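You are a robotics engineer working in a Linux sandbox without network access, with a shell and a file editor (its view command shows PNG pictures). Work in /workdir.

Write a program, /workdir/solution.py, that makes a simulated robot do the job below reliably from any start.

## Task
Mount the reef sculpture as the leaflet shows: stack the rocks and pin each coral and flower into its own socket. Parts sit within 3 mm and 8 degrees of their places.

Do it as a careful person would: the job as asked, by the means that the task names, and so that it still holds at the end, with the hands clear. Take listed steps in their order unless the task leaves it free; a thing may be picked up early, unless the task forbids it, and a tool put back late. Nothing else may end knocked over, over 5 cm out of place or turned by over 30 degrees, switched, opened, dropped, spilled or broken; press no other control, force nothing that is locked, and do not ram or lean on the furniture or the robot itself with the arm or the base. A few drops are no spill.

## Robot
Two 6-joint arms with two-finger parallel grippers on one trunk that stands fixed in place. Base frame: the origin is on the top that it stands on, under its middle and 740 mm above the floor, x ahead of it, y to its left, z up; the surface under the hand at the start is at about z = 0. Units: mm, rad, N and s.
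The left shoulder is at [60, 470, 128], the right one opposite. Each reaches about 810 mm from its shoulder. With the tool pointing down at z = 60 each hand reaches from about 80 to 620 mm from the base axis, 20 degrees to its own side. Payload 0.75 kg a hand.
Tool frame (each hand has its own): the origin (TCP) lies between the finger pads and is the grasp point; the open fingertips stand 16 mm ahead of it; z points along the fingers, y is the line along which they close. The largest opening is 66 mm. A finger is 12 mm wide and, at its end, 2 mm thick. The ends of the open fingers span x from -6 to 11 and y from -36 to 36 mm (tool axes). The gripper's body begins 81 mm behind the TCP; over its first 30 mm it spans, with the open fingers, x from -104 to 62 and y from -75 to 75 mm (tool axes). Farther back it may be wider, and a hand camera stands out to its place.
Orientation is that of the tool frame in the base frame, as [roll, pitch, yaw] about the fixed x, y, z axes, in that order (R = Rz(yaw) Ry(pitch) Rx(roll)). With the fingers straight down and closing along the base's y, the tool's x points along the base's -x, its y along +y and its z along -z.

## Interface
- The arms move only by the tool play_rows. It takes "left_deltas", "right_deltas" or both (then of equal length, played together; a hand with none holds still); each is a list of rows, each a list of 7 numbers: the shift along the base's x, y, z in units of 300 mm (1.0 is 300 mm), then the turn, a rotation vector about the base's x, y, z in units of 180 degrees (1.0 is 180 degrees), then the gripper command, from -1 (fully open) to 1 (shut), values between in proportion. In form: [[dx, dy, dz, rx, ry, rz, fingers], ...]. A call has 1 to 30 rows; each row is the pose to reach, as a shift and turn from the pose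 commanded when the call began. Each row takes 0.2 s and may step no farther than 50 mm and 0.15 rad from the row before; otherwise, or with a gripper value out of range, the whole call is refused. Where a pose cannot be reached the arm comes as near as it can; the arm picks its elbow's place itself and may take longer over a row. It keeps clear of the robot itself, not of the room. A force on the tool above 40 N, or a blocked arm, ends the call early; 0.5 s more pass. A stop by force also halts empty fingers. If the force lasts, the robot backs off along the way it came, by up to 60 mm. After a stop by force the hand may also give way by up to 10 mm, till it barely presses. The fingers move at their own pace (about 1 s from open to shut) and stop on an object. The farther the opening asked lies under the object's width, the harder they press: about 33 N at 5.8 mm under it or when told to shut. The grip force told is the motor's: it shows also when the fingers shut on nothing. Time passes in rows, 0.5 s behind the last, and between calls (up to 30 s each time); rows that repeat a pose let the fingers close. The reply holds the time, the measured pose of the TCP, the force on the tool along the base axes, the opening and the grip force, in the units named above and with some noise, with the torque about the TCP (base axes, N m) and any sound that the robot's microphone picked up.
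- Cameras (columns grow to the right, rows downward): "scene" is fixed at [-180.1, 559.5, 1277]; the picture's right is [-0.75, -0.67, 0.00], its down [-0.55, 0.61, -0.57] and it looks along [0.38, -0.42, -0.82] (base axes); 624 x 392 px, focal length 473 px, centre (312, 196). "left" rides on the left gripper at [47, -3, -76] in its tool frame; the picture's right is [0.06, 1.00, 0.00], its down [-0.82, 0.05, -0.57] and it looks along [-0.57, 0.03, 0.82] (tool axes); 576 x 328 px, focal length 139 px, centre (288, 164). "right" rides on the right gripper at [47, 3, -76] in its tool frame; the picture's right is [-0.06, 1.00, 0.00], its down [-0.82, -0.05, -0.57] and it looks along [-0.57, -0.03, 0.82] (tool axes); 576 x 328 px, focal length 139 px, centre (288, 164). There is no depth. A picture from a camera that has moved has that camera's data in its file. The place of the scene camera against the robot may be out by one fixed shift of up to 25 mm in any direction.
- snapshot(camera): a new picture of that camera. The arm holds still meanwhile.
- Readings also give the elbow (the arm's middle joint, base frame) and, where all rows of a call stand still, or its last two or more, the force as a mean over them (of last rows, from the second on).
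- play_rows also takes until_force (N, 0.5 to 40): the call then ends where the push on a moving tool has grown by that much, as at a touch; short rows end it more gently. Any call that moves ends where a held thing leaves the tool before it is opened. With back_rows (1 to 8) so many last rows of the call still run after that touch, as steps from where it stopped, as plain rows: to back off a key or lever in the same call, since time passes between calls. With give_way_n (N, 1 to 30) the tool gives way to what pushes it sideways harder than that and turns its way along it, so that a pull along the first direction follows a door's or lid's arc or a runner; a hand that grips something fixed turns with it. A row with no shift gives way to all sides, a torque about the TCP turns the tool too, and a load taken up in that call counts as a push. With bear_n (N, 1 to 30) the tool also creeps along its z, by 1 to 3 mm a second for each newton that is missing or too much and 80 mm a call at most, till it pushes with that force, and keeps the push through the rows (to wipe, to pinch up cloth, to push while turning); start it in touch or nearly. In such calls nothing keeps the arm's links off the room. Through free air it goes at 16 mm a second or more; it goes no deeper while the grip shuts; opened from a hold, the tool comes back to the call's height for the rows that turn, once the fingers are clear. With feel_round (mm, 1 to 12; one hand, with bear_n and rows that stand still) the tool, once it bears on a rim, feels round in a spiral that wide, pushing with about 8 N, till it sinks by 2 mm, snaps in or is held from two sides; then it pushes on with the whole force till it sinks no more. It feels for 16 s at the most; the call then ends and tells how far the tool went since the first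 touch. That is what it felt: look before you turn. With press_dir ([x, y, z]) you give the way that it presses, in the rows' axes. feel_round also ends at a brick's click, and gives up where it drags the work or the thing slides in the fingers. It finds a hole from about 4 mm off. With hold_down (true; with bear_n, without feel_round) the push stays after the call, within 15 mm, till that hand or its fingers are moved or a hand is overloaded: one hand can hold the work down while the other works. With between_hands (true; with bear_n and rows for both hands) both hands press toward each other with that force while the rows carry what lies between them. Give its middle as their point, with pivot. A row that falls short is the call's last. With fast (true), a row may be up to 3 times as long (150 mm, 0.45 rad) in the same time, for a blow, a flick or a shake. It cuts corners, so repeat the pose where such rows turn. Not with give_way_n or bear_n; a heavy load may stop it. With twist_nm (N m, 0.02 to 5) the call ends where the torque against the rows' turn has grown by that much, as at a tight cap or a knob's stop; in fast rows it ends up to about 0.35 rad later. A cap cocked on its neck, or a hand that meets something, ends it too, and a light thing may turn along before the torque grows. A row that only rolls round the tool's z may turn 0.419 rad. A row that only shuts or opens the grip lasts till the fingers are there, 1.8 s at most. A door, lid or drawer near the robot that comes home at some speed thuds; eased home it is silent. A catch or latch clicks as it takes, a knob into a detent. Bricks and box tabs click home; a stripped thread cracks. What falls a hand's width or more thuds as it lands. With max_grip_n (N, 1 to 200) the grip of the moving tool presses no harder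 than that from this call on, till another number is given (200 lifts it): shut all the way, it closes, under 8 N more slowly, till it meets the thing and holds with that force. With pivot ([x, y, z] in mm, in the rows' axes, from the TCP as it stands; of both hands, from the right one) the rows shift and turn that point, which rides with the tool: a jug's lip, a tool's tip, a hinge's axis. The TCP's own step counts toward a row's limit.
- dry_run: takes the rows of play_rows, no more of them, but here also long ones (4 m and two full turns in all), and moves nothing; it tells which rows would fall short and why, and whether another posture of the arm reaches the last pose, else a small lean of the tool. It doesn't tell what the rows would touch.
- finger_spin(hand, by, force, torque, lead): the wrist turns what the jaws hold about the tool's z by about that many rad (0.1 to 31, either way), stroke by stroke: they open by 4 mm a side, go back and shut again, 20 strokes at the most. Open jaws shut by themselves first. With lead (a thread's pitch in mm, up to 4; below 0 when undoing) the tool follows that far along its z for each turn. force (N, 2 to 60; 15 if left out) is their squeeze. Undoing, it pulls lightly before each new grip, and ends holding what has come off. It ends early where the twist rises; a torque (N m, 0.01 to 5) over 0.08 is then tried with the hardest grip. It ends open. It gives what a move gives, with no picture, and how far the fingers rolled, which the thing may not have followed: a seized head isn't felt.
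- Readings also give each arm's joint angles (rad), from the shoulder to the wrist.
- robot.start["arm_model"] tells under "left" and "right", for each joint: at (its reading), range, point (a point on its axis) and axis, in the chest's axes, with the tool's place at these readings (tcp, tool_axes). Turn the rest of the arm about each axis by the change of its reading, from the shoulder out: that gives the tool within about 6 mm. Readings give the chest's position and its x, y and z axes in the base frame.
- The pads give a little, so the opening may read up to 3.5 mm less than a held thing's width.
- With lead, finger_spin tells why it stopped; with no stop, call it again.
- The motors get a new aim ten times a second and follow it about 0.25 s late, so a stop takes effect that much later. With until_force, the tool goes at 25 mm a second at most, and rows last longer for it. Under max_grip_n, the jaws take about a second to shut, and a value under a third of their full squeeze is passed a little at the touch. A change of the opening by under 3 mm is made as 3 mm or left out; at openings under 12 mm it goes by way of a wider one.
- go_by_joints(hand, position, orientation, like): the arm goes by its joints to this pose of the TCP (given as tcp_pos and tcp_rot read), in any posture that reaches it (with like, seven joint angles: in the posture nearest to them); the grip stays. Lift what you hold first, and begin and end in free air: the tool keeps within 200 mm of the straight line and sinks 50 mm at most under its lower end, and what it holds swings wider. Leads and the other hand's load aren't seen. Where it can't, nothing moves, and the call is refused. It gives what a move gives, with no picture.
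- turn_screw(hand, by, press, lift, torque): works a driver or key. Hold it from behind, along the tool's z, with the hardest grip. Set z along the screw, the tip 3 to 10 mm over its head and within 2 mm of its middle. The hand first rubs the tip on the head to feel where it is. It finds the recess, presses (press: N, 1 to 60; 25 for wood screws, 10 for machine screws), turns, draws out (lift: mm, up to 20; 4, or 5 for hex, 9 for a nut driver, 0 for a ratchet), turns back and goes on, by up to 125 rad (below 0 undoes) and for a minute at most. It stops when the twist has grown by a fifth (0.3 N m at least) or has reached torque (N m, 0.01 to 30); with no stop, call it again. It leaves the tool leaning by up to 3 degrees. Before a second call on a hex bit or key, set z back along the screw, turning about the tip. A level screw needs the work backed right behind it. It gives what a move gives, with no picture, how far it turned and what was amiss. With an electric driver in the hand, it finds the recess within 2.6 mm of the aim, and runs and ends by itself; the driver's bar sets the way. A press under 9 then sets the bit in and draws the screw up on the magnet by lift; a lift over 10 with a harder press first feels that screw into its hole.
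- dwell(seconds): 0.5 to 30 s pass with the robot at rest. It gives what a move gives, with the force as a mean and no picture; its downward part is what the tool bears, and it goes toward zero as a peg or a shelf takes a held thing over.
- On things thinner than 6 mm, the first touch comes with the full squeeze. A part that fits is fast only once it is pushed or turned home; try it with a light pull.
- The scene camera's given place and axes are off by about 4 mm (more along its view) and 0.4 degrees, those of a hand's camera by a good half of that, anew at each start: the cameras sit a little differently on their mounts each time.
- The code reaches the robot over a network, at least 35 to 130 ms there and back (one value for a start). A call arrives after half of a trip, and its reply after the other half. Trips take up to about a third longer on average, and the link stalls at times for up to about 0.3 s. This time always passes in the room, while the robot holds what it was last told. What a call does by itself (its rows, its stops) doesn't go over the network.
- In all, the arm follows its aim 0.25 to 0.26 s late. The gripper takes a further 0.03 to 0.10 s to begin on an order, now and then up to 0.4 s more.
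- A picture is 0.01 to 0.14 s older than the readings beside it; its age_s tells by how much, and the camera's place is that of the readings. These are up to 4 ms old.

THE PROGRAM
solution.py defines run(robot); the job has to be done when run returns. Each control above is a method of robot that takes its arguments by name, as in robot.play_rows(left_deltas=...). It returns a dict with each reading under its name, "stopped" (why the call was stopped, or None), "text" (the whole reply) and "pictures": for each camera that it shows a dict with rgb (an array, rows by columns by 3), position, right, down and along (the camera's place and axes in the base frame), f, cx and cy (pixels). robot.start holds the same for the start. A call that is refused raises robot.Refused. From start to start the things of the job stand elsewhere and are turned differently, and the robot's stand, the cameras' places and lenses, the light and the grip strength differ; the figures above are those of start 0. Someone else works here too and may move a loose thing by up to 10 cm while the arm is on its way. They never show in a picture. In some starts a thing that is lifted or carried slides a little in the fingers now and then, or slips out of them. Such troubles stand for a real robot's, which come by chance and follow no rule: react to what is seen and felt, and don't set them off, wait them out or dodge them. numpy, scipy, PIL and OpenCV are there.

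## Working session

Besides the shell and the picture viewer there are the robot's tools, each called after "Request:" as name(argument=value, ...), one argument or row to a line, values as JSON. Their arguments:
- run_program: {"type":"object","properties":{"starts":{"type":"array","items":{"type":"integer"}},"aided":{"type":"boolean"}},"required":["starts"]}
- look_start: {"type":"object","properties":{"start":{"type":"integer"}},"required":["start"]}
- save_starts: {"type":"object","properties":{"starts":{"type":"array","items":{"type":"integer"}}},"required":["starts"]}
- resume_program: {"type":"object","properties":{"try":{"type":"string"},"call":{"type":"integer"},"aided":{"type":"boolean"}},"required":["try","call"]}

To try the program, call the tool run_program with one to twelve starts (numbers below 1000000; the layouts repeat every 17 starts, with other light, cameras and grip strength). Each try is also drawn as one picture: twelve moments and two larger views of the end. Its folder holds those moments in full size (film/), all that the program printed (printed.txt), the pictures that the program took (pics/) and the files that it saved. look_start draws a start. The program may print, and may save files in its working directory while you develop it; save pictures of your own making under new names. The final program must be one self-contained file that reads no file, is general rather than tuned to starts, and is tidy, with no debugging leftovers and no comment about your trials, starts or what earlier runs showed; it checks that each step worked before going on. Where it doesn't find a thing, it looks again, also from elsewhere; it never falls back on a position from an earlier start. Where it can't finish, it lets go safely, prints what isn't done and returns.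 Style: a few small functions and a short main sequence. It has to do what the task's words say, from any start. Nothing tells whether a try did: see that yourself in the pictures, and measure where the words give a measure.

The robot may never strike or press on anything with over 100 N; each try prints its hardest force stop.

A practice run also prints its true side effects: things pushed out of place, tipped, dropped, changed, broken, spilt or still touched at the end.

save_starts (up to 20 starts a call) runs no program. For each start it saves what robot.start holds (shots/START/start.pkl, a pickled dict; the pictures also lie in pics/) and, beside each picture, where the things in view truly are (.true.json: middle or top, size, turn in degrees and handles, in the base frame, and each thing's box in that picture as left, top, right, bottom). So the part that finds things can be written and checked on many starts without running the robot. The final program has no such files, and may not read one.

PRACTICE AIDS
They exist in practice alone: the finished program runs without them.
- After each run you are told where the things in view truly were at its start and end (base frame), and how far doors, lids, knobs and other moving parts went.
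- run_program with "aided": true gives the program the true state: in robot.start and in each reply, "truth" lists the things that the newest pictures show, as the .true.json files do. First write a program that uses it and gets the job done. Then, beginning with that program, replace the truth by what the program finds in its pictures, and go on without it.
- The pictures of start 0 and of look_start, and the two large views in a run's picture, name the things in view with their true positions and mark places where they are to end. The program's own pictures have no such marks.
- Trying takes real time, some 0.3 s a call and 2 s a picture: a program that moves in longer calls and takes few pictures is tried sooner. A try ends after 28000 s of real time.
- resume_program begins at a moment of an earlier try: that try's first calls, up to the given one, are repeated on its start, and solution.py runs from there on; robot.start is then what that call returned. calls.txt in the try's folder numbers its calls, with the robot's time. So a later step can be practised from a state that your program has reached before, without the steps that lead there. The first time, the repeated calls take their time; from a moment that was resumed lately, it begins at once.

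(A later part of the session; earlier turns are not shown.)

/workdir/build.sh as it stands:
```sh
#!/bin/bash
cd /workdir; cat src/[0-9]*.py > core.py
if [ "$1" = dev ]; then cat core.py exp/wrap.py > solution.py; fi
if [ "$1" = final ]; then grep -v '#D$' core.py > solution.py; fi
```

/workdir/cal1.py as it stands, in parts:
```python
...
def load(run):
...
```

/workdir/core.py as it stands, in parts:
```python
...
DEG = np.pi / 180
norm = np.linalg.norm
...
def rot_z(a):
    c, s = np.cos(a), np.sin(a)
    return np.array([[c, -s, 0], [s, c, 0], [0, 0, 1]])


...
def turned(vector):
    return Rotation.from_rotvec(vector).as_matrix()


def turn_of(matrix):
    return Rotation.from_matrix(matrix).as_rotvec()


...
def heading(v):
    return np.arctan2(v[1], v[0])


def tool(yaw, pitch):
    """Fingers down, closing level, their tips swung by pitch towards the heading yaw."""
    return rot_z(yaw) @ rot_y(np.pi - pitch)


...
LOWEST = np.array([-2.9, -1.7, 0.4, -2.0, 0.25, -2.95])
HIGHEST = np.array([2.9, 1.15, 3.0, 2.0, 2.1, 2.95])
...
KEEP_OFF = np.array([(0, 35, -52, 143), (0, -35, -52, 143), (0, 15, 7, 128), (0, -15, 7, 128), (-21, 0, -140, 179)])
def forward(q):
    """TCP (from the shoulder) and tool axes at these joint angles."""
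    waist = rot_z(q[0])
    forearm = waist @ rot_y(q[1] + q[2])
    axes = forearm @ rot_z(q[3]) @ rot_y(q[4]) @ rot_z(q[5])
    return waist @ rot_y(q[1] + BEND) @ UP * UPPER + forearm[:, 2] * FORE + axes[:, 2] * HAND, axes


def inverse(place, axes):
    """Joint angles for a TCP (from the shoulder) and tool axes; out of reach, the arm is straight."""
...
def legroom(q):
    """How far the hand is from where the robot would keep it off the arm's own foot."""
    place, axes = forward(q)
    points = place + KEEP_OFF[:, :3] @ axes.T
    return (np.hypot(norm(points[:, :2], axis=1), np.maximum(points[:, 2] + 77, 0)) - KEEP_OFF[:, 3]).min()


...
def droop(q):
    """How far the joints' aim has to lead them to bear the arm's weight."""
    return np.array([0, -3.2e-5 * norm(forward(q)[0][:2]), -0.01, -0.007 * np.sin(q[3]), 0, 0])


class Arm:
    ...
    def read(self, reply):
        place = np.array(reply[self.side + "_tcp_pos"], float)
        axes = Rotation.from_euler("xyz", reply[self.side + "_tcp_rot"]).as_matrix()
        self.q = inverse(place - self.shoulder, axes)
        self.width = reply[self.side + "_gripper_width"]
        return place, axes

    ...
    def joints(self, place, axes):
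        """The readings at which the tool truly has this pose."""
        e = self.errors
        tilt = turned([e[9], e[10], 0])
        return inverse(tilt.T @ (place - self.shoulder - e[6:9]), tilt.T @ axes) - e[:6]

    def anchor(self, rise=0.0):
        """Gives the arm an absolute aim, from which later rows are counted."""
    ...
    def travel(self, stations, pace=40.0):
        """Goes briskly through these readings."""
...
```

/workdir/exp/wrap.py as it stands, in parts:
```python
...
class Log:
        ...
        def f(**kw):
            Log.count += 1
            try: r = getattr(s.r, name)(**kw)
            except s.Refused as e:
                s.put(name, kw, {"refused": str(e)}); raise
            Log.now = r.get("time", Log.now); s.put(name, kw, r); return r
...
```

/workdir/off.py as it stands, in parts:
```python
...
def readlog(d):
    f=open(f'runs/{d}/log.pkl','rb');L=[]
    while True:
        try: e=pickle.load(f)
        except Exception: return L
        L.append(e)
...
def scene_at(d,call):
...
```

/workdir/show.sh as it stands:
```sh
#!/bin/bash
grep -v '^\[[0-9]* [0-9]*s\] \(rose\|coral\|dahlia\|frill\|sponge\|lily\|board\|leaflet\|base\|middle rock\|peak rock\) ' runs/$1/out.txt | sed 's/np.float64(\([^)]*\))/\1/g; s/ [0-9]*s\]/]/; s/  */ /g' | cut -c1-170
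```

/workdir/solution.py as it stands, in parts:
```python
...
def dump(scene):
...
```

View /workdir/v/a.png

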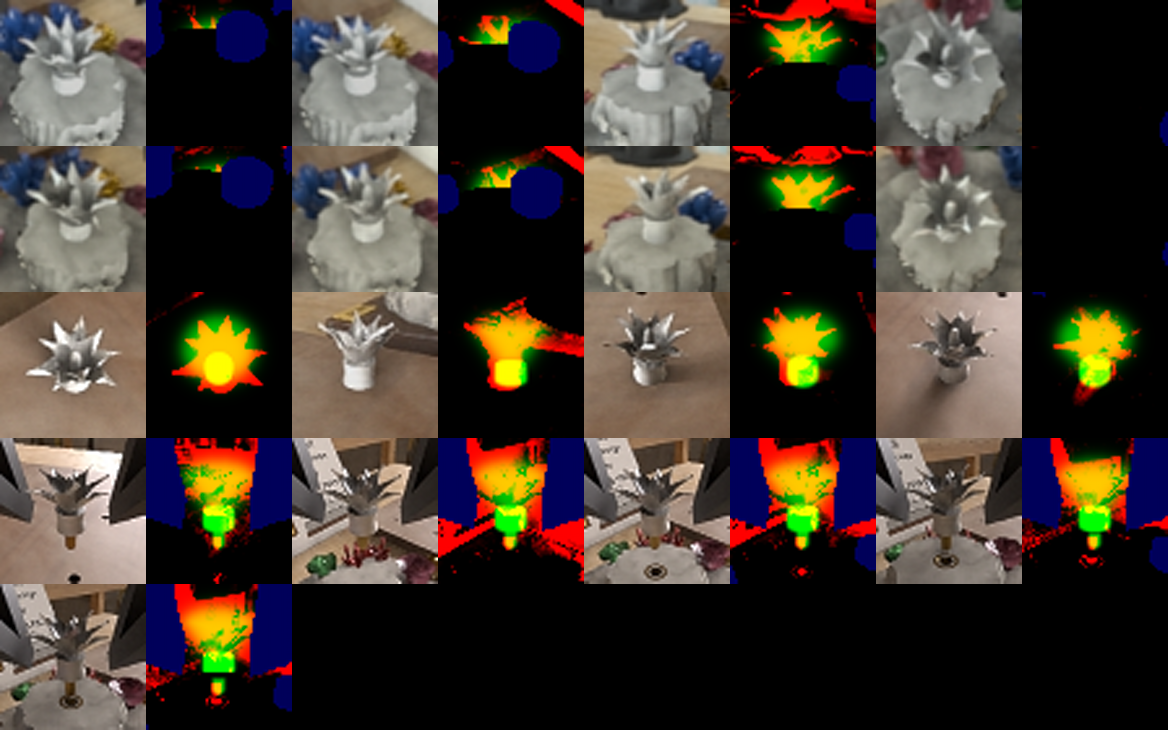

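```bash
cd /workdir && ./show.sh 014_start1 | awk -F'[][]' '$2>=225 && $2<=410' | grep -v ' fit ' | head -60; echo; ./show.sh 014_start4 | awk -F'[][]' '$2>=340 && $2<=415' | grep -v ' fit '; ./show.sh 014_start7 | awk -F'[][]' '$2>=830 && $2<=905' | grep -v ' fit '
```

```text
[230] over (0, 0) [ 0.5 -0.1 0.5] then [0.7 0.6 7.1]
[232] in [0.8 0.7 1.6]
[236] seated rose True [-0.1 0.4 0.4]
[236] ===== frill base [ 85.6 -34.3 -13. ]
[242] frill [(0.88, 0)]
[242] examined frill True [ 126.8 -350.6 0.1] 0 -131
[242] grip frill right score 5.3 pick 5.46 hold -15.0
[250] at grip [ 0.3 0. -0.1]
[254] hold [-0.6 0.6 -2.7] [-0.1 0.1 -0. ] 31.7
[254] seat plan 3.53 (2.792526803190927, 0.0)
[256] hold [-0.3 -0.2 -0.2] [-0. -0.1 -0. ] 31.7
[256] seat 1 [ 4.4 1.7 -0. ]
[256] ring [ 4.7 1.7 -0. ]
[260] hold [-0. -0.2 1.4] [-0. -0.3 -0. ] 31.7
[260] seat 0 [0. 0. 0.]
[260] ring None
[269] over (0, 0) [0.7 1.2 0.6] then [ 0.7 1. 11.3]
[272] hold [ 0. -0.2 0.3] [-0. -0.1 -0. ] 31.7
[277] over (0, 0) [ 0.4 -0. -0.3] then [ 2. 1.6 11.7]
[280] hold [-0. -0.2 0.4] [-0. -0.1 -0. ] 31.7
[287] over (2.5, 0) [-0. -0.1 -0.5] then [ 1.3 0.2 11.7]
[290] hold [-0. -0.1 0.3] [ 0. -0. 0.] 31.7
[295] over (-2.5, 0) [ 0.4 0.1 -0.7] then [ 0.6 0.6 12.2]
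[298] hold [ 0. -0.1 0. ] [0. 0. 0.] 31.7
[306] over (0, 2.5) [-0.5 -1.2 0.6] then [ 2.6 1.7 12.3]
[309] hold [ 0. -0.1 0.2] [0. 0. 0.] 31.7
[313] over (0, -2.5) [-0.5 -0.1 -0.4] then [ 2.5 1.6 12.1]
[316] hold [ 0.1 -0. 0. ] [0. 0.1 0. ] 31.7
[321] over (4.5, 0) [ 0.4 -0.4 0. ] then [ 0.9 1.1 12.8]
[324] hold [-0.1 0. 0.2] [0. 0. 0.] 31.7
[328] over (-4.5, 0) [-0.3 0.2 1.2] then [ 1.3 1.2 12.6]
[331] hold [ 0.2 -0.1 -0.2] [0. 0.1 0. ] 31.7
[332] TROUBLE the frill does not go in
[383] seat plan 3.53 (5.585053606381854, 0.0)
[386] hold not seen
[386] seat 2 [-0. 0.6 -0. ]
[386] ring None
[390] hold not seen
[390] seat 2 [-0.9 0.8 0. ]
[390] ring None
[393] over (0, 0) [-0. 0.6 -0.4] then [-0.7 0.5 4.4]
[395] in [-0.3 0.9 2.1]
[399] seated frill True [0.2 0. 0.2]
[399] ===== coral base [ 52.9 -90. -13. ]
[405] coral [(0.73, 0), (0.45, 66), (0.42, 66), (0.41, 66)]
[405] examined coral True [ 320.2 -509.6 -0.1] 0 -68
[405] grip coral right score 8.85 pick 6.98 hold 36.0

[343] at grip [ 0.6 0. -0.5]
[347] hold [-0.3 -0. -1.9] [0.1 0.2 0. ] 32.2
[347] seat plan 4.04 (4.537856055185257, 0.0)
[349] hold [-0.3 -0. -0. ] [ 0.1 -0.1 0. ] 32.2
[349] seat 1 [0.4 0.5 0.4]
[349] ring None
[350] hold [-0.3 0. -0.1] [ 0.1 -0. 0. ] 32.2
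[350] seat 1 [0.3 0.4 0.4]
[350] ring None
[350] TROUBLE the place of the sponge is not where it was
[401] seat plan 3.89 (0.3490658503988659, 0.0)
[404] hold [-0.9 -0.5 -1.1] [0.1 0.4 0. ] 32.1
[404] seat 4 [0.3 0.8 0.2]
[404] ring None
[408] hold [-0.4 -0.3 -0.2] [0. 0.2 0. ] 32.1
[408] seat 1 [2.6 0.1 0.3]
[408] ring None
[412] over (0, 0) [0.2 0.3 0.3] then [-0.4 -0.9 6. ]
[413] in [-0.6 -1. -0.8]
[834] at grip [-0.6 0.3 -0.3]
[838] hold [ 0.1 0.7 -1.9] [-0. -0.1 -0. ] 32.4
[838] seat plan 3.43 (4.886921905584122, 0.0)
[840] hold [ 0.3 -1.1 1.1] [-0. -0.6 -0. ] 32.4
[840] seat 0 [0. 0. 0.]
[840] ring None
[841] hold [ 0.2 -0.4 0.1] [-0. -0.3 -0. ] 32.4
[841] seat 0 [0. 0. 0.]
[841] ring None
[841] TROUBLE the place of the sponge is not where it was
[890] seat plan 3.41 (5.235987755982989, 0.0)
[893] hold [-0.3 0.1 -1.3] [0. 0.1 0. ] 32.4
[893] seat 1 [-2.6 0.2 -0. ]
[893] ring None
[901] hold [ 0.1 -0.4 0.8] [ 0. -0.3 0. ] 32.4
[901] seat 1 [-0.6 -0.6 0. ]
[901] ring None
```

```bash
cd /workdir && export OMP_NUM_THREADS=1 OPENBLAS_NUM_THREADS=1 && python - <<'EOF'
from off import *
L=readlog('014_start2');S=scene_at('014_start2',232);a=S.arms[1]
print('aim',a.aim,'q',a.q,'lead',a.lead, 'err',a.errors[:6])
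for k in range(228,234):
    n,kw,r=L[k]
    if 'right_tcp_pos' in r: a.read(r)
    print(k,n,{x:(np.array(v)[[0,-1]].round(3).tolist(),len(v)) for x,v in kw.items() if 'delt' in x},a.q,r.get('right_joint angles'),(r.get('text') or '')[:260] if n!='snapshot' else '')
EOF
```

```text
aim [-0.62 -0.24  2.45  0.22  1.35 -2.8 ] q [-0.76 -0.25  2.43  0.25  1.41 -1.88] lead [0. 0. 0. 0. 0. 0.] err [-0.01 -0.01 -0.   -0.01  0.06 -0.01]
228 snapshot {} [-0.76 -0.25  2.43  0.25  1.41 -1.88] None 
229 play_rows {'right_deltas': ([[0.006, -0.014, 0.074, -0.004, -0.0, 0.001, -0.394], [0.05, 0.186, 0.07, -0.05, 0.414, -0.691, -0.394]], 30)} [-0.76 -0.25  2.43  0.25  1.41 -1.88] [-0.761, -0.253, 0.0, 2.433, 0.25, 1.41, -1.881] time: 334.9
left_tcp_pos: [293.4, 475.2, 259.4]
left_tcp_rot: [-3.133, -0.03, -3.115]
left_ft_force: [0.8, -0.3, 0.3]
left_wrist_torque: [0.0, -0.02, 0.05]
left_gripper_width: 66.1
left_grip_force: 0.1
left_joint angles: [-0.03, -0.389, 0.0, 1.857, 0.009, 1.70
230 play_rows {'right_deltas': ([[0.0, 0.0, 0.0, 0.0, 0.0, 0.0, -0.394], [0.0, 0.0, 0.0, 0.0, 0.0, 0.0, -0.394]], 1)} [-0.76 -0.25  2.43  0.25  1.41 -1.88] [-0.757, -0.253, 0.0, 2.431, 0.25, 1.41, -1.881] time: 335.7
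left_tcp_pos: [293.4, 475.2, 259.4]
left_tcp_rot: [-3.133, -0.03, -3.115]
left_ft_force: [0.4, -0.3, -0.1]
left_mean force: [0.37, -0.11, -0.13]
left_wrist_torque: [0.03, 0.0, 0.02]
left_gripper_width: 66.1
left_grip_force: 0.1
left_joint angles: [
231 snapshot {} [-0.76 -0.25  2.43  0.25  1.41 -1.88] None 
232 play_rows {'right_deltas': ([[-0.014, -0.048, 0.037, -0.039, 0.126, -0.302, -0.394], [-0.005, 0.006, -0.006, 0.003, 0.003, 0.003, -0.394]], 28)} [-0.76 -0.25  2.43  0.25  1.41 -1.88] None 
233 play_rows {'right_deltas': ([[-0.003, -0.064, 0.055, -0.042, 0.118, -0.309, -0.394], [-0.004, -0.062, 0.139, -0.041, 0.118, -0.308, -0.394]], 7)} [-0.76 -0.25  2.43  0.25  1.41 -1.88] None 
```

```bash
cd /workdir && export OMP_NUM_THREADS=1 OPENBLAS_NUM_THREADS=1 && python - <<'EOF'
from off import *
L=readlog('014_start2');S=scene_at('014_start2',232);a=S.arms[1]
for k in (227,229,230):
    n,kw,r=L[k];t=r['text'];print(k,r['right_joint angles'],r['stopped'],'|',t[t.index('chest axes'):][60:700])
R=np.array(L[229][1]['right_deltas']);a.read(L[227][2]);p0,a0=forward(a.q+droop(a.q))
for r in R[::2]:
    q=inverse(p0+r[:3]*300,turned(r[3:6]*np.pi)@a0);print(q,forward(q)[0],round(legroom(q)))
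EOF
```

```text
227 [-1.105, -0.126, 0.0, 2.47, 0.361, 1.271, 0.456] None | 0]]
229 [-0.761, -0.253, 0.0, 2.433, 0.25, 1.41, -1.881] None | 0]]
230 [-0.757, -0.253, 0.0, 2.431, 0.25, 1.41, -1.881] None | 0]]
[-1.1  -0.18  2.41  0.34  1.35  0.49] [ 132.24 -115.02  -49.51] 34
[-1.07 -0.19  2.41  0.34  1.36  0.25] [ 134.14 -110.53  -48.18] 35
[-1.04 -0.2   2.41  0.33  1.36  0.02] [ 135.88 -106.05  -46.85] 36
[-1.01 -0.21  2.41  0.32  1.37 -0.22] [ 137.47 -101.59  -45.51] 38
[-0.97 -0.21  2.41  0.31  1.38 -0.46] [138.9  -97.15 -44.17] 40
[-0.94 -0.22  2.41  0.3   1.38 -0.69] [140.17 -92.73 -42.83] 40
[-0.91 -0.23  2.41  0.3   1.39 -0.93] [141.3  -88.34 -41.49] 36
[-0.88 -0.23  2.41  0.29  1.4  -1.17] [142.29 -83.99 -40.14] 32
[-0.84 -0.24  2.41  0.28  1.41 -1.4 ] [143.13 -79.68 -38.79] 28
[-0.81 -0.24  2.41  0.27  1.41 -1.64] [143.85 -75.42 -37.43] 25
[-0.78 -0.25  2.4   0.26  1.42 -1.87] [144.43 -71.2  -36.07] 22
[-0.74 -0.25  2.4   0.25  1.43 -2.1 ] [144.88 -67.03 -34.71] 21
[-0.71 -0.26  2.4   0.24  1.44 -2.34] [145.22 -62.93 -33.34] 20
[-0.67 -0.26  2.4   0.23  1.45 -2.57] [145.44 -58.88 -31.96] 20
[-0.63 -0.27  2.4   0.21  1.45 -2.8 ] [145.55 -54.89 -30.58] 21
```

```bash
cd /workdir && export OMP_NUM_THREADS=1 OPENBLAS_NUM_THREADS=1 && python - <<'EOF'
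from off import *
L=readlog('014_start2')
for k in (229,230):
    print(L[k][2]['text']);print()
EOF
```

```text
time: 334.9
left_tcp_pos: [293.4, 475.2, 259.4]
left_tcp_rot: [-3.133, -0.03, -3.115]
left_ft_force: [0.8, -0.3, 0.3]
left_wrist_torque: [0.0, -0.02, 0.05]
left_gripper_width: 66.1
left_grip_force: 0.1
left_joint angles: [-0.03, -0.389, 0.0, 1.857, 0.009, 1.705, -0.003]
left_elbow: [1.0, 468.1, 428.1]
right_tcp_pos: [199.2, -534.9, 86.7]
right_tcp_rot: [2.755, 0.333, -2.183]
right_ft_force: [0.2, 0.2, -1.5]
right_wrist_torque: [-0.09, -0.03, -0.1]
right_gripper_width: 45.8
right_grip_force: 0.0
right_joint angles: [-0.761, -0.253, 0.0, 2.433, 0.25, 1.41, -1.881]
right_elbow: [47.0, -458.0, 433.0]
right hand out of reach, approached as far as the arm can: row 22 (row 22: the arm would meet the robot's body; short by 1.0 mm and 0.087 rad)
right joints allow a turn about the tool's z of: [4.887, -1.047]
chest position: [0.1, -0.1, 127.9]
chest axes: [[1.0, 0.0, 0.0], [0.0, 1.0, 0.0], [0.0, 0.0, 1.0]]

time: 335.7
left_tcp_pos: [293.4, 475.2, 259.4]
left_tcp_rot: [-3.133, -0.03, -3.115]
left_ft_force: [0.4, -0.3, -0.1]
left_mean force: [0.37, -0.11, -0.13]
left_wrist_torque: [0.03, 0.0, 0.02]
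left_gripper_width: 66.1
left_grip_force: 0.1
left_joint angles: [-0.03, -0.389, 0.0, 1.857, 0.009, 1.705, -0.003]
left_elbow: [1.0, 468.1, 428.1]
right_tcp_pos: [199.4, -534.7, 86.8]
right_tcp_rot: [2.758, 0.334, -2.18]
right_ft_force: [0.2, -0.9, -2.3]
right_mean force: [-0.12, -0.91, -1.95]
right_wrist_torque: [-0.07, 0.01, -0.07]
right_gripper_width: 45.8
right_grip_force: 0.0
right_joint angles: [-0.757, -0.253, 0.0, 2.431, 0.25, 1.41, -1.881]
right_elbow: [47.0, -458.0, 433.0]
right joints allow a turn about the tool's z of: [4.887, -1.047]
chest position: [0.1, -0.1, 127.9]
chest axes: [[1.0, 0.0, 0.0], [0.0, 1.0, 0.0], [0.0, 0.0, 1.0]]
```

```bash
cd /workdir && ls -t exp | head -5; ls runs/013_start3; cat exp/$(ls -t exp | grep -v wrap | head -1); head -c 1200 runs/013_start3/printed.txt
```

```text
e8.py
wrap.py
e7.py
e6.py
e4.py
calls.txt
film
film.png
pics
printed.txt
probe.pkl
solution.py
import pickle
def run(robot):
    arm=Arm(robot,"left");arm.anchor();out=[]
    for (r,a,z) in ((134,-1.33,31),(134,-0.72,44),(134,-0.72,12),(155,-1.0,31)):
        p=arm.shoulder*[1,1,0]+[r*np.cos(a),r*np.sin(a),z]
        arm.travel([arm.joints(p+[100*np.cos(a),100*np.sin(a),200],tool(a,0))])
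        for pitch in (-60,-45,-30,0,20,35,50,60,70):
            for yaw in range(0,360,20):
                ax=tool(a+yaw*DEG,pitch*DEG);t=p-ax@[1,0,7];q=arm.joints(t,ax);hi=arm.joints(t+150*UP,ax)
                if not allowed(q) or ax[:2,2]@[np.cos(a),np.sin(a)]>0.1: out.append((r,a,z,pitch,yaw,q,'no'));continue
                qs=list(np.linspace(arm.aim,hi,16)[1:])+[arm.joints(t+h*UP,ax) for h in (120,100,80,70,60,50,40,30,25,20,15,10,5,0,-5)]
                place,axes=forward(arm.aim)
                rows=[np.r_[(b-place)/300,turn_of(m@axes.T)/np.pi,-0.39].tolist() for b,m in map(forward,qs)]
                try: t=robot.dry_run(left_deltas=rows)["text"]
                except robot.Refused as e: t=str(e)
                out.append((r,a,z,pitch,yaw,qs,t))
    pickle.dump(out,open("probe.pkl","wb"))
```

```bash
cd /workdir && cat > exp/e9.py <<'EOF'
import pickle
def run(robot):
    arm=Arm(robot,"left");arm.anchor();out=[];rng=np.random.default_rng(1);a=-0.8
    arm.travel([arm.joints(arm.shoulder*[1,1,0]+[300*np.cos(a),300*np.sin(a),200],tool(a,0))])
    lim=lambda q:(q>LOWEST).all() and (q<HIGHEST).all()
    while len(out)<700:
        z=rng.choice([rng.uniform(5,110),rng.uniform(5,260)]);pitch=rng.uniform(-50,70);yaw=rng.uniform(0,360);roll=rng.choice([0,0,rng.uniform(-30,30)]);g=rng.choice([46,66])
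        ax=tool(a+yaw*DEG,pitch*DEG)@rot_z(roll*DEG)
        P=lambda r:arm.shoulder*[1,1,0]+[r*np.cos(a),r*np.sin(a),z]
        r0=max(200,170+200*ax[:2,2]@[np.cos(a),np.sin(a)])+70
        qs=[arm.joints(P(r),ax) for r in np.linspace(r0,r0-160,22)]
        n=next((k for k,q in enumerate(qs) if not lim(q) or (k and abs(q-qs[k-1]).max()>0.4)),22)
        if n<12: continue
        qs=list(np.linspace(arm.aim,qs[0],9)[1:-1])+qs[:n]
        place,axes=forward(arm.aim)
        rows=[np.r_[(b-place)/300,turn_of(m@axes.T)/np.pi,1-2*g/66].tolist() for b,m in map(forward,qs)]
        try: t=robot.dry_run(left_deltas=rows)["text"]
        except robot.Refused as e: t=str(e)
        out.append((z,pitch,yaw,g,qs,t))
    pickle.dump(out,open("probe.pkl","wb"))
EOF
./build.sh; cat core.py exp/e9.py > solution.py
```

```text
(no output)
```

Request:
run_program(
  starts=[3],
  aided=true,
)

```text
start 3: the program ran to its end; ended at 100 s after 702 calls; force stops 0; side effects: none; picture: runs/015_start3/film.png
truly, at the start (base frame, mm): reef base middle [350.0, 60.0, 27.0], turned -90.0 degrees; middle rock middle [445.0, 350.0, 46.0], turned -84.0 degrees; peak rock middle [245.0, 285.0, 39.0], turned -90.0 degrees; pinned rose middle [70.0, -265.0, 17.0], turned 145.0 degrees; pinned tube sponge middle [245.0, 435.0, 32.0], turned 51.0 degrees; pinned dahlia middle [395.0, -240.0, 26.0], turned 114.0 degrees; pinned branch coral middle [372.0, 493.0, 20.0], turned -8.0 degrees; pinned lettuce coral middle [490.0, -373.0, 20.0], turned -129.0 degrees; pinned rose middle [529.0, -194.0, 17.0], turned 97.0 degrees; pinned tube sponge middle [395.0, -165.0, 32.0], turned 67.0 degrees; pinned dahlia middle [325.0, 285.0, 26.0], turned 4.0 degrees; pinned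 lettuce coral middle [245.0, 360.0, 27.0], turned 98.0 degrees; pinned branch coral middle [478.0, -443.0, 20.0], turned 107.0 degrees; pinned lettuce coral middle [320.0, -315.0, 27.0], turned 20.0 degrees; pinned rose middle [189.0, -247.0, 17.0], turned -55.0 degrees; pinned branch coral middle [302.0, 587.0, 20.0], turned -41.0 degrees
truly, at the end (base frame, mm): reef base middle [350.0, 60.0, 27.0], turned -90.0 degrees; middle rock middle [445.0, 350.0, 46.0], turned -84.0 degrees; peak rock middle [245.0, 285.0, 39.0], turned -90.0 degrees; pinned rose middle [70.0, -265.0, 17.0], turned 145.0 degrees; pinned tube sponge middle [245.0, 435.0, 32.0], turned 51.0 degrees; pinned dahlia middle [395.0, -240.0, 26.0], turned 114.0 degrees; pinned branch coral middle [372.0, 493.0, 20.0], turned -8.0 degrees; pinned lettuce coral middle [490.0, -373.0, 20.0], turned -129.0 degrees; pinned rose middle [529.0, -194.0, 17.0], turned 97.0 degrees; pinned tube sponge middle [395.0, -165.0, 32.0], turned 67.0 degrees; pinned dahlia middle [325.0, 285.0, 26.0], turned 4.0 degrees; pinned lettuce coral middle [245.0, 360.0, 27.0], turned 98.0 degrees; pinned branch coral middle [478.0, -443.0, 20.0], turned 107.0 degrees; pinned lettuce coral middle [320.0, -315.0, 27.0], turned 20.0 degrees; pinned rose middle [189.0, -247.0, 17.0], turned -55.0 degrees; pinned branch coral middle [302.0, 587.0, 20.0], turned -41.0 degrees
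```

```bash
cd /workdir && export OMP_NUM_THREADS=1 OPENBLAS_NUM_THREADS=1 && cat > t13.py <<'EOF'
from off import *
import re,collections
from scipy.optimize import least_squares
P=pickle.load(open('runs/015_start3/probe.pkl','rb'))
print(collections.Counter(re.sub(r'[\d.]+','#',p[-1])[:150] for p in P).most_common(6))
free=[];hit=[]
for z,pitch,yaw,g,qs,t in P:
    m=re.search(r'row (\d+): ([^;]*); short by ([\d.]+) mm and ([\d.]+)',t)
    n=int(m[1])-1 if m else len(qs)
    free+=qs[max(7,n-3):n]
    if m and 'body' in m[2] and n>7: hit.append((qs[n-1],qs[n],float(m[3]),g))
print(len(free),len(hit))
pickle.dump((free,hit),open('v/foot.pkl','wb'))
H=np.array([[legroom(a),legroom(b),s,*b] for a,b,s,g in hit]);print(np.percentile(H[:,1],[0,10,25,50,75,90,100]),np.percentile([legroom(q) for q in free],[0,1,5,25]))
print(H[np.argsort(-H[:,1])[:200:10]])
EOF
python t13.py
```

```text
[('every row is in reach', 288), ("left hand would fall short: row #, #, #, #, #, # (row #: the arm would meet the robot's body; short by # mm and # rad; no clear posture reaches the la", 63), ("left hand would fall short: row #, #, #, #, #, #, # (row #: the arm would meet the robot's body; short by # mm and # rad; no clear posture reaches the", 56), ("left hand would fall short: row #, #, #, #, # (row #: the arm would meet the robot's body; short by # mm and # rad; no clear posture reaches the last ", 52), ("left hand would fall short: row #, #, #, #, #, #, #, # (row #: the arm would meet the robot's body; short by # mm and # rad; no clear posture reaches ", 46), ("left hand would fall short: row #, #, #, #, #, #, #, #, # (row #: the arm would meet the robot's body; short by # mm and # rad; no clear posture reach", 42)]
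2100 412
[-27.37 -10.65  -4.44   0.34   4.69   8.86  26.9 ] [-24.72 -17.67  -7.23   7.71]
[[33.6  26.9   7.   -0.76 -0.36  2.78 -0.06  0.54  0.23]
 [20.2  14.16  5.    0.02 -0.09  2.78 -1.21  1.05  2.62]
 [19.71 12.22 11.   -0.56 -0.47  2.83 -0.42  0.57  1.07]
 [17.86 10.44  5.    0.03  0.13  2.59 -0.86  1.25  2.77]
 [15.03  8.96  3.   -1.49 -0.29  2.86  1.31  0.84 -2.59]
 [14.94  8.06  4.   -0.02  0.19  2.45 -0.61  1.55  2.48]
 [14.53  7.66  6.   -0.19  0.01  2.46 -0.47  1.44 -0.38]
 [13.31  6.88  4.   -0.06 -0.08  2.49 -0.56  1.53  2.69]
 [13.72  6.11  7.   -0.28  0.11  2.43 -0.38  1.42 -0.05]
 [11.86  5.54  4.   -0.93 -0.56  2.59  0.11  1.15  1.24]
 [12.52  4.91  6.   -0.32  0.09  2.44 -0.36  1.36  2.86]
 [11.94  4.36  9.   -1.38  0.03  2.44  0.42  1.49 -2.51]
 [11.69  4.1   9.   -1.18  0.03  2.39  0.28  1.47  0.77]
 [11.3   3.68  7.   -1.34  0.4   2.32  0.39  1.57 -2.71]
 [10.49  3.4  10.   -0.21  0.2   2.42 -0.43  1.46  2.47]
 [ 8.98  2.78  9.   -1.46 -0.14  2.75  1.01  0.86  0.73]
 [ 8.68  2.47  8.   -1.1  -0.54  2.59  0.23  1.24 -2.66]
 [ 9.62  2.03  8.   -0.57 -0.04  2.41 -0.16  1.44 -0.18]
 [ 8.98  1.78 10.   -0.61 -0.48  2.68 -0.21  0.89 -1.79]
 [ 8.38  1.32  5.   -0.89 -0.59  2.75  0.09  0.88 -0.62]]
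```

```bash
cd /workdir && export OMP_NUM_THREADS=1 OPENBLAS_NUM_THREADS=1 && cat > t14.py <<'EOF'
from off import *
from scipy.optimize import least_squares
free,hit=pickle.load(open('v/foot.pkl','rb'))
F=free+[np.array([-0.78,-0.25,2.4,0.26,1.42,-1.87])];H=[b for a,b,s,g in hit]+[np.array([-0.76,-0.25,2.4,0.255,1.425,-1.98])]
def prep(Q):
    fw=[forward(q) for q in Q];return np.array([f[0] for f in fw]),np.array([f[1] for f in fw]),np.array(Q)
F,H=prep(F),prep(H)
def rooms(x,D):
    K=x[3:].reshape(-1,4);p=D[0][:,None]+np.einsum('nij,kj->nki',D[1],K[:,:3])
    return np.hypot(norm(p[...,:2]-x[1:3],axis=2),np.maximum(p[...,2]+x[0],0))-K[:,3]
def res(x): return np.r_[np.minimum(rooms(x,F).min(1)-0.5,0),np.maximum(rooms(x,H).min(1)+0.5,0)*2,(x-x0)*0.01]
best=None
rng=np.random.default_rng(0)
for it in range(8):
    K=np.vstack([KEEP_OFF,[(-90,0,-100,110),(50,0,-85,110),(0,0,-200,130)]])
    x0=np.r_[77,0,0,(K+rng.normal(0,10,K.shape)*(it>0)).ravel()]
    r=least_squares(res,x0,max_nfev=60)
    if best is None or r.cost<best.cost: best=r
    print(round(r.cost),end=' ')
x=best.x;print(x[:3]);print(x[3:].reshape(-1,4),np.bincount(rooms(x,H).argmin(1)))
h=rooms(x,H).min(1);f=rooms(x,F).min(1);print(np.percentile(h,[50,90,99,100]),np.percentile(f,[0,1,5]),h[-1],f[-1])
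for k in np.argsort(-h)[:6]: print(h[k],H[2][k],H[0][k],H[0][k]-199.7*H[1][k][:,2])
EOF
python t14.py
```

```text
5821 5939 5388 5822 6105 6753 7622 5834 [ 60.92  64.56 -60.19]
[[  -1.67   33.53  -20.86   54.45]
 [   1.59  -38.45  -60.9    64.59]
 [   7.2    35.86    6.14   39.11]
 [  -1.41  -28.81   -5.86   49.7 ]
 [   1.05   32.56  -74.51   71.67]
 [ -79.84    5.49 -111.85   71.24]
 [ -13.81   -9.54 -101.83   96.47]
 [  15.46   11.   -234.75  134.09]] [ 70  53  58 118  49  11  54]
[-4.71  1.68  8.94 15.19] [-19.14  -6.9   -3.21] 15.192157188146759 17.14796230723165
15.192157188146759 [-0.76 -0.25  2.4   0.26  1.43 -1.98] [146.03 -70.04 -34.65] [ 169.95 -161.53  141.24]
12.460590630431845 [-1.09 -0.96  2.72  0.21  1.16  2.66] [ 93.3  -96.06 -25.88] [ 38.58 -74.17 164.93]
11.389893200359097 [-1.5  -0.75  2.8   0.76  1.02  1.89] [ 126.83 -130.59  -36.61] [   7.64 -104.32  121.45]
9.81088186596935 [-0.5  -0.91  2.81 -0.32  0.89 -2.39] [ 113.9  -117.28  -45.1 ] [ 73.72 -40.1  134.65]
9.383246573878957 [-0.81 -0.32  2.46  0.01  1.47  0.01] [ 87.25 -89.84 -35.84] [ 147.65 -155.12  142.96]
5.6969385336961125 [-0.76 -0.36  2.78 -0.06  0.54  0.23] [ 129.78 -133.62 -119.02] [ 107.32 -102.96   77.03]
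```

```bash
cd /workdir && export OMP_NUM_THREADS=1 OPENBLAS_NUM_THREADS=1 && python - <<'EOF'
from off import *
q=np.array([-0.76,-0.25,2.4,0.255,1.425,-1.98]);p,a=forward(q)
for pt in [(0,35,-52),(0,-35,-52),(0,23,7),(0,-23,7),(-104,0,-100),(62,0,-85),(0,75,-90),(0,-75,-90),(0,0,-140)]:
    w=p+a@pt;print(pt,w,round(norm(w[:2])),round(heading(w)/DEG))
EOF
sed -i 's/p\[...,:2\]-x\[1:3\]/p[...,:2]/' t14.py; python t14.py
```

```text
(0, 35, -52) [121.33 -81.43  21.82] 146 -34
(0, -35, -52) [ 183.19 -106.29    0.48] 212 -30
(0, 23, 7) [124.87 -58.66 -33.8 ] 138 -25
(0, -23, 7) [165.52 -75.   -47.83] 182 -24
(-104, 0, -100) [205.07 -31.11  91.11] 207 -9
(62, 0, -85) [ 128.16 -159.5    17.75] 205 -51
(0, 75, -90) [ 90.53 -84.64  67.49] 124 -43
(0, -75, -90) [ 223.09 -137.9    21.75] 262 -32
(0, 0, -140) [ 162.8  -134.18   88.66] 211 -39
15991 12817 12774 15996 13249 15553 18376 13647 [104.95   0.     0.  ]
[[   2.8    40.49  -22.38  142.35]
 [  -1.66  -41.62  -36.18  147.71]
 [  25.2    68.25   52.16   72.65]
 [  -2.11  -25.63   12.91  125.62]
 [  -5.02   14.99  -88.7   181.69]
 [-112.34    7.53 -137.02  135.75]
 [  -7.49  -16.32 -100.96  182.45]
 [  -4.33   -7.35 -197.5   140.31]] [112 119  18  47  60  18  39]
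[-4.19  3.12 10.05 15.29] [-20.95 -11.77  -6.06] 15.287742013656796 15.706182143245258
15.287742013656796 [-0.76 -0.25  2.4   0.26  1.43 -1.98] [146.03 -70.04 -34.65] [ 169.95 -161.53  141.24]
13.65642395283757 [-1.09 -0.96  2.72  0.21  1.16  2.66] [ 93.3  -96.06 -25.88] [ 38.58 -74.17 164.93]
10.402460200974929 [-0.76 -0.36  2.78 -0.06  0.54  0.23] [ 129.78 -133.62 -119.02] [ 107.32 -102.96   77.03]
10.175408413827114 [-0.81 -0.32  2.46  0.01  1.47  0.01] [ 87.25 -89.84 -35.84] [ 147.65 -155.12  142.96]
10.050404308358935 [-0.73 -0.08  2.43 -0.05  1.42 -0.06] [ 92.56 -95.31 -69.13] [ 185.73 -166.1    92.69]
10.006880194780834 [-0.62 -0.44  2.5  -0.14  1.31 -0.49] [ 103.18 -106.24  -37.03] [ 154.61 -110.26  155.89]
```

```bash
cd /workdir && export OMP_NUM_THREADS=1 OPENBLAS_NUM_THREADS=1 && cat > t14.py <<'EOF'
from off import *
from scipy.optimize import least_squares
free,hit=pickle.load(open('v/foot.pkl','rb'))
F=free+[np.array([-0.78,-0.25,2.4,0.26,1.42,-1.87])];H=[b for a,b,s,g in hit]+[np.array([-0.76,-0.25,2.4,0.255,1.425,-1.98])]*3
def prep(Q):
    fw=[forward(q) for q in Q];W=np.array([rot_z(-q[0]) for q in Q]);return np.einsum('nij,nj->ni',W,[f[0] for f in fw]),W@np.array([f[1] for f in fw]),np.array(Q)
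F,H=prep(F),prep(H)
def rooms(x,D):
    K=x[6:].reshape(-1,4);p=D[0][:,None]+np.einsum('nij,kj->nki',D[1],K[:,:3])
    foot=np.hypot(norm(p[...,:2],axis=2),np.maximum(p[...,2]+x[0],0))-K[:,3]
    u=np.c_[np.sin(D[2][:,1]+x[3]/300),0*D[2][:,1],np.cos(D[2][:,1]+x[3]/300)][:,None];p=p-[x[4],0,0]
    t=np.clip((p*u).sum(2),x[2],300)[...,None]
    return np.hstack([foot,norm(p-t*u,axis=2)-K[:,3]+x[1]])
def res(x): return np.r_[np.minimum(rooms(x,F).min(1)-0.5,0),np.maximum(rooms(x,H).min(1)+0.5,0)*2,(x-x0)*0.03]
best=None
rng=np.random.default_rng(0)
for it in range(8):
    K=np.array([(0,35,-40,140),(0,-35,-40,140),(0,20,7,125),(0,-20,7,125),(0,60,-90,150),(0,-60,-90,150),(-85,0,-115,150),(45,0,-85,140),(0,0,-150,170)],float)
    x0=np.r_[90,45,0,0,0,0,(K+rng.normal(0,6,K.shape)*(it>0)).ravel()]
    r=least_squares(res,x0,max_nfev=50)
    if best is None or r.cost<best.cost: best=r
    print(round(r.cost),end=' ')
x=best.x;print(x[:6]);print(x[6:].reshape(-1,4),np.bincount(rooms(x,H).argmin(1)))
h=rooms(x,H).min(1);f=rooms(x,F).min(1);print(np.percentile(h,[50,90,99,100]),np.percentile(f,[0,1,5]),h[-1],f[-1])
for k in np.argsort(-h)[:6]: print(h[k],H[2][k],H[0][k],H[0][k]-199.7*H[1][k][:,2])
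for k in np.argsort(f)[:6]: print(f[k],F[2][k],F[0][k],F[0][k]-199.7*F[1][k][:,2])
EOF
python t14.py
```

```text
13134 12710 12906 12606 13489 12611 12834 10660 [104.28  50.46  32.08  50.56 -36.64  -0.  ]
[[  31.88  132.75  107.96    4.17]
 [  -2.55  -40.1   -19.18  139.82]
 [   4.45   39.04   -7.19  133.92]
 [  -1.41  -19.13   45.96  101.75]
 [   0.12   33.95  -69.72  164.55]
 [  -2.72  -35.35  -82.93  166.13]
 [-101.16    3.89 -138.91  144.04]
 [  21.55   -1.92 -111.58  163.05]
 [ -17.62    0.69 -156.42  163.98]] [  3 121 103  22  77  53  22  11   0   0   0   0   0   0   0   3]
[-4.04  2.94  8.61 11.97] [-22.02 -12.12  -5.47] -0.3918085572659815 13.966493611802651
11.971925402399563 [-0.54 -0.17  2.4  -0.19  1.45 -0.28] [143.24 -37.62 -45.91] [243.84   0.   122.45]
10.843609210955776 [-0.62 -0.44  2.5  -0.14  1.31 -0.49] [145.69 -26.58 -37.03] [189.9    0.   155.89]
8.84656958339329 [-0.57 -0.29  2.45 -0.16  1.43 -0.3 ] [136.92 -31.39 -39.53] [220.54  -0.   139.08]
8.725811928422118 [-0.81 -0.32  2.46  0.01  1.47  0.01] [125.23   1.26 -35.84] [214.15   0.   142.96]
8.643251414808702 [-0.99 -0.35  2.5   0.14  1.33  0.43] [137.95  26.52 -48.26] [203.59   0.   138.47]
8.38115905705142 [-0.47  0.12  2.29 -0.25  1.65  2.55] [140.   -48.3  -49.47] [294.97   0.    66.84]
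-22.021741672049274 [-0.6   0.2   2.46 -0.12  1.28 -0.08] [ 115.21  -23.7  -122.8 ] [257.32  -0.    15.48]
-19.00243380332813 [-0.82 -0.83  2.63  0.01  1.35 -1.58] [109.98   2.14 -21.11] [110.    -0.   178.58]
-17.332367146900197 [-1.56  0.04  2.47  0.4   1.78 -2.89] [ 79.96  75.54 -18.41] [249.42  -0.    55.48]
-16.802832892433088 [-1.56 -0.4   2.57  0.39  1.58  0.51] [ 79.45  76.08 -20.64] [184.99  -0.   130.87]
-16.328762250046537 [ 0.16 -0.45  2.64 -0.5   1.55  2.54] [ 67.34 -96.44 -22.8 ] [166.83  -0.   121.01]
-16.131176075262985 [-0.93 -0.79  2.62  0.08  1.32 -1.71] [116.63  15.23 -23.45] [118.47  -0.   175.66]
```

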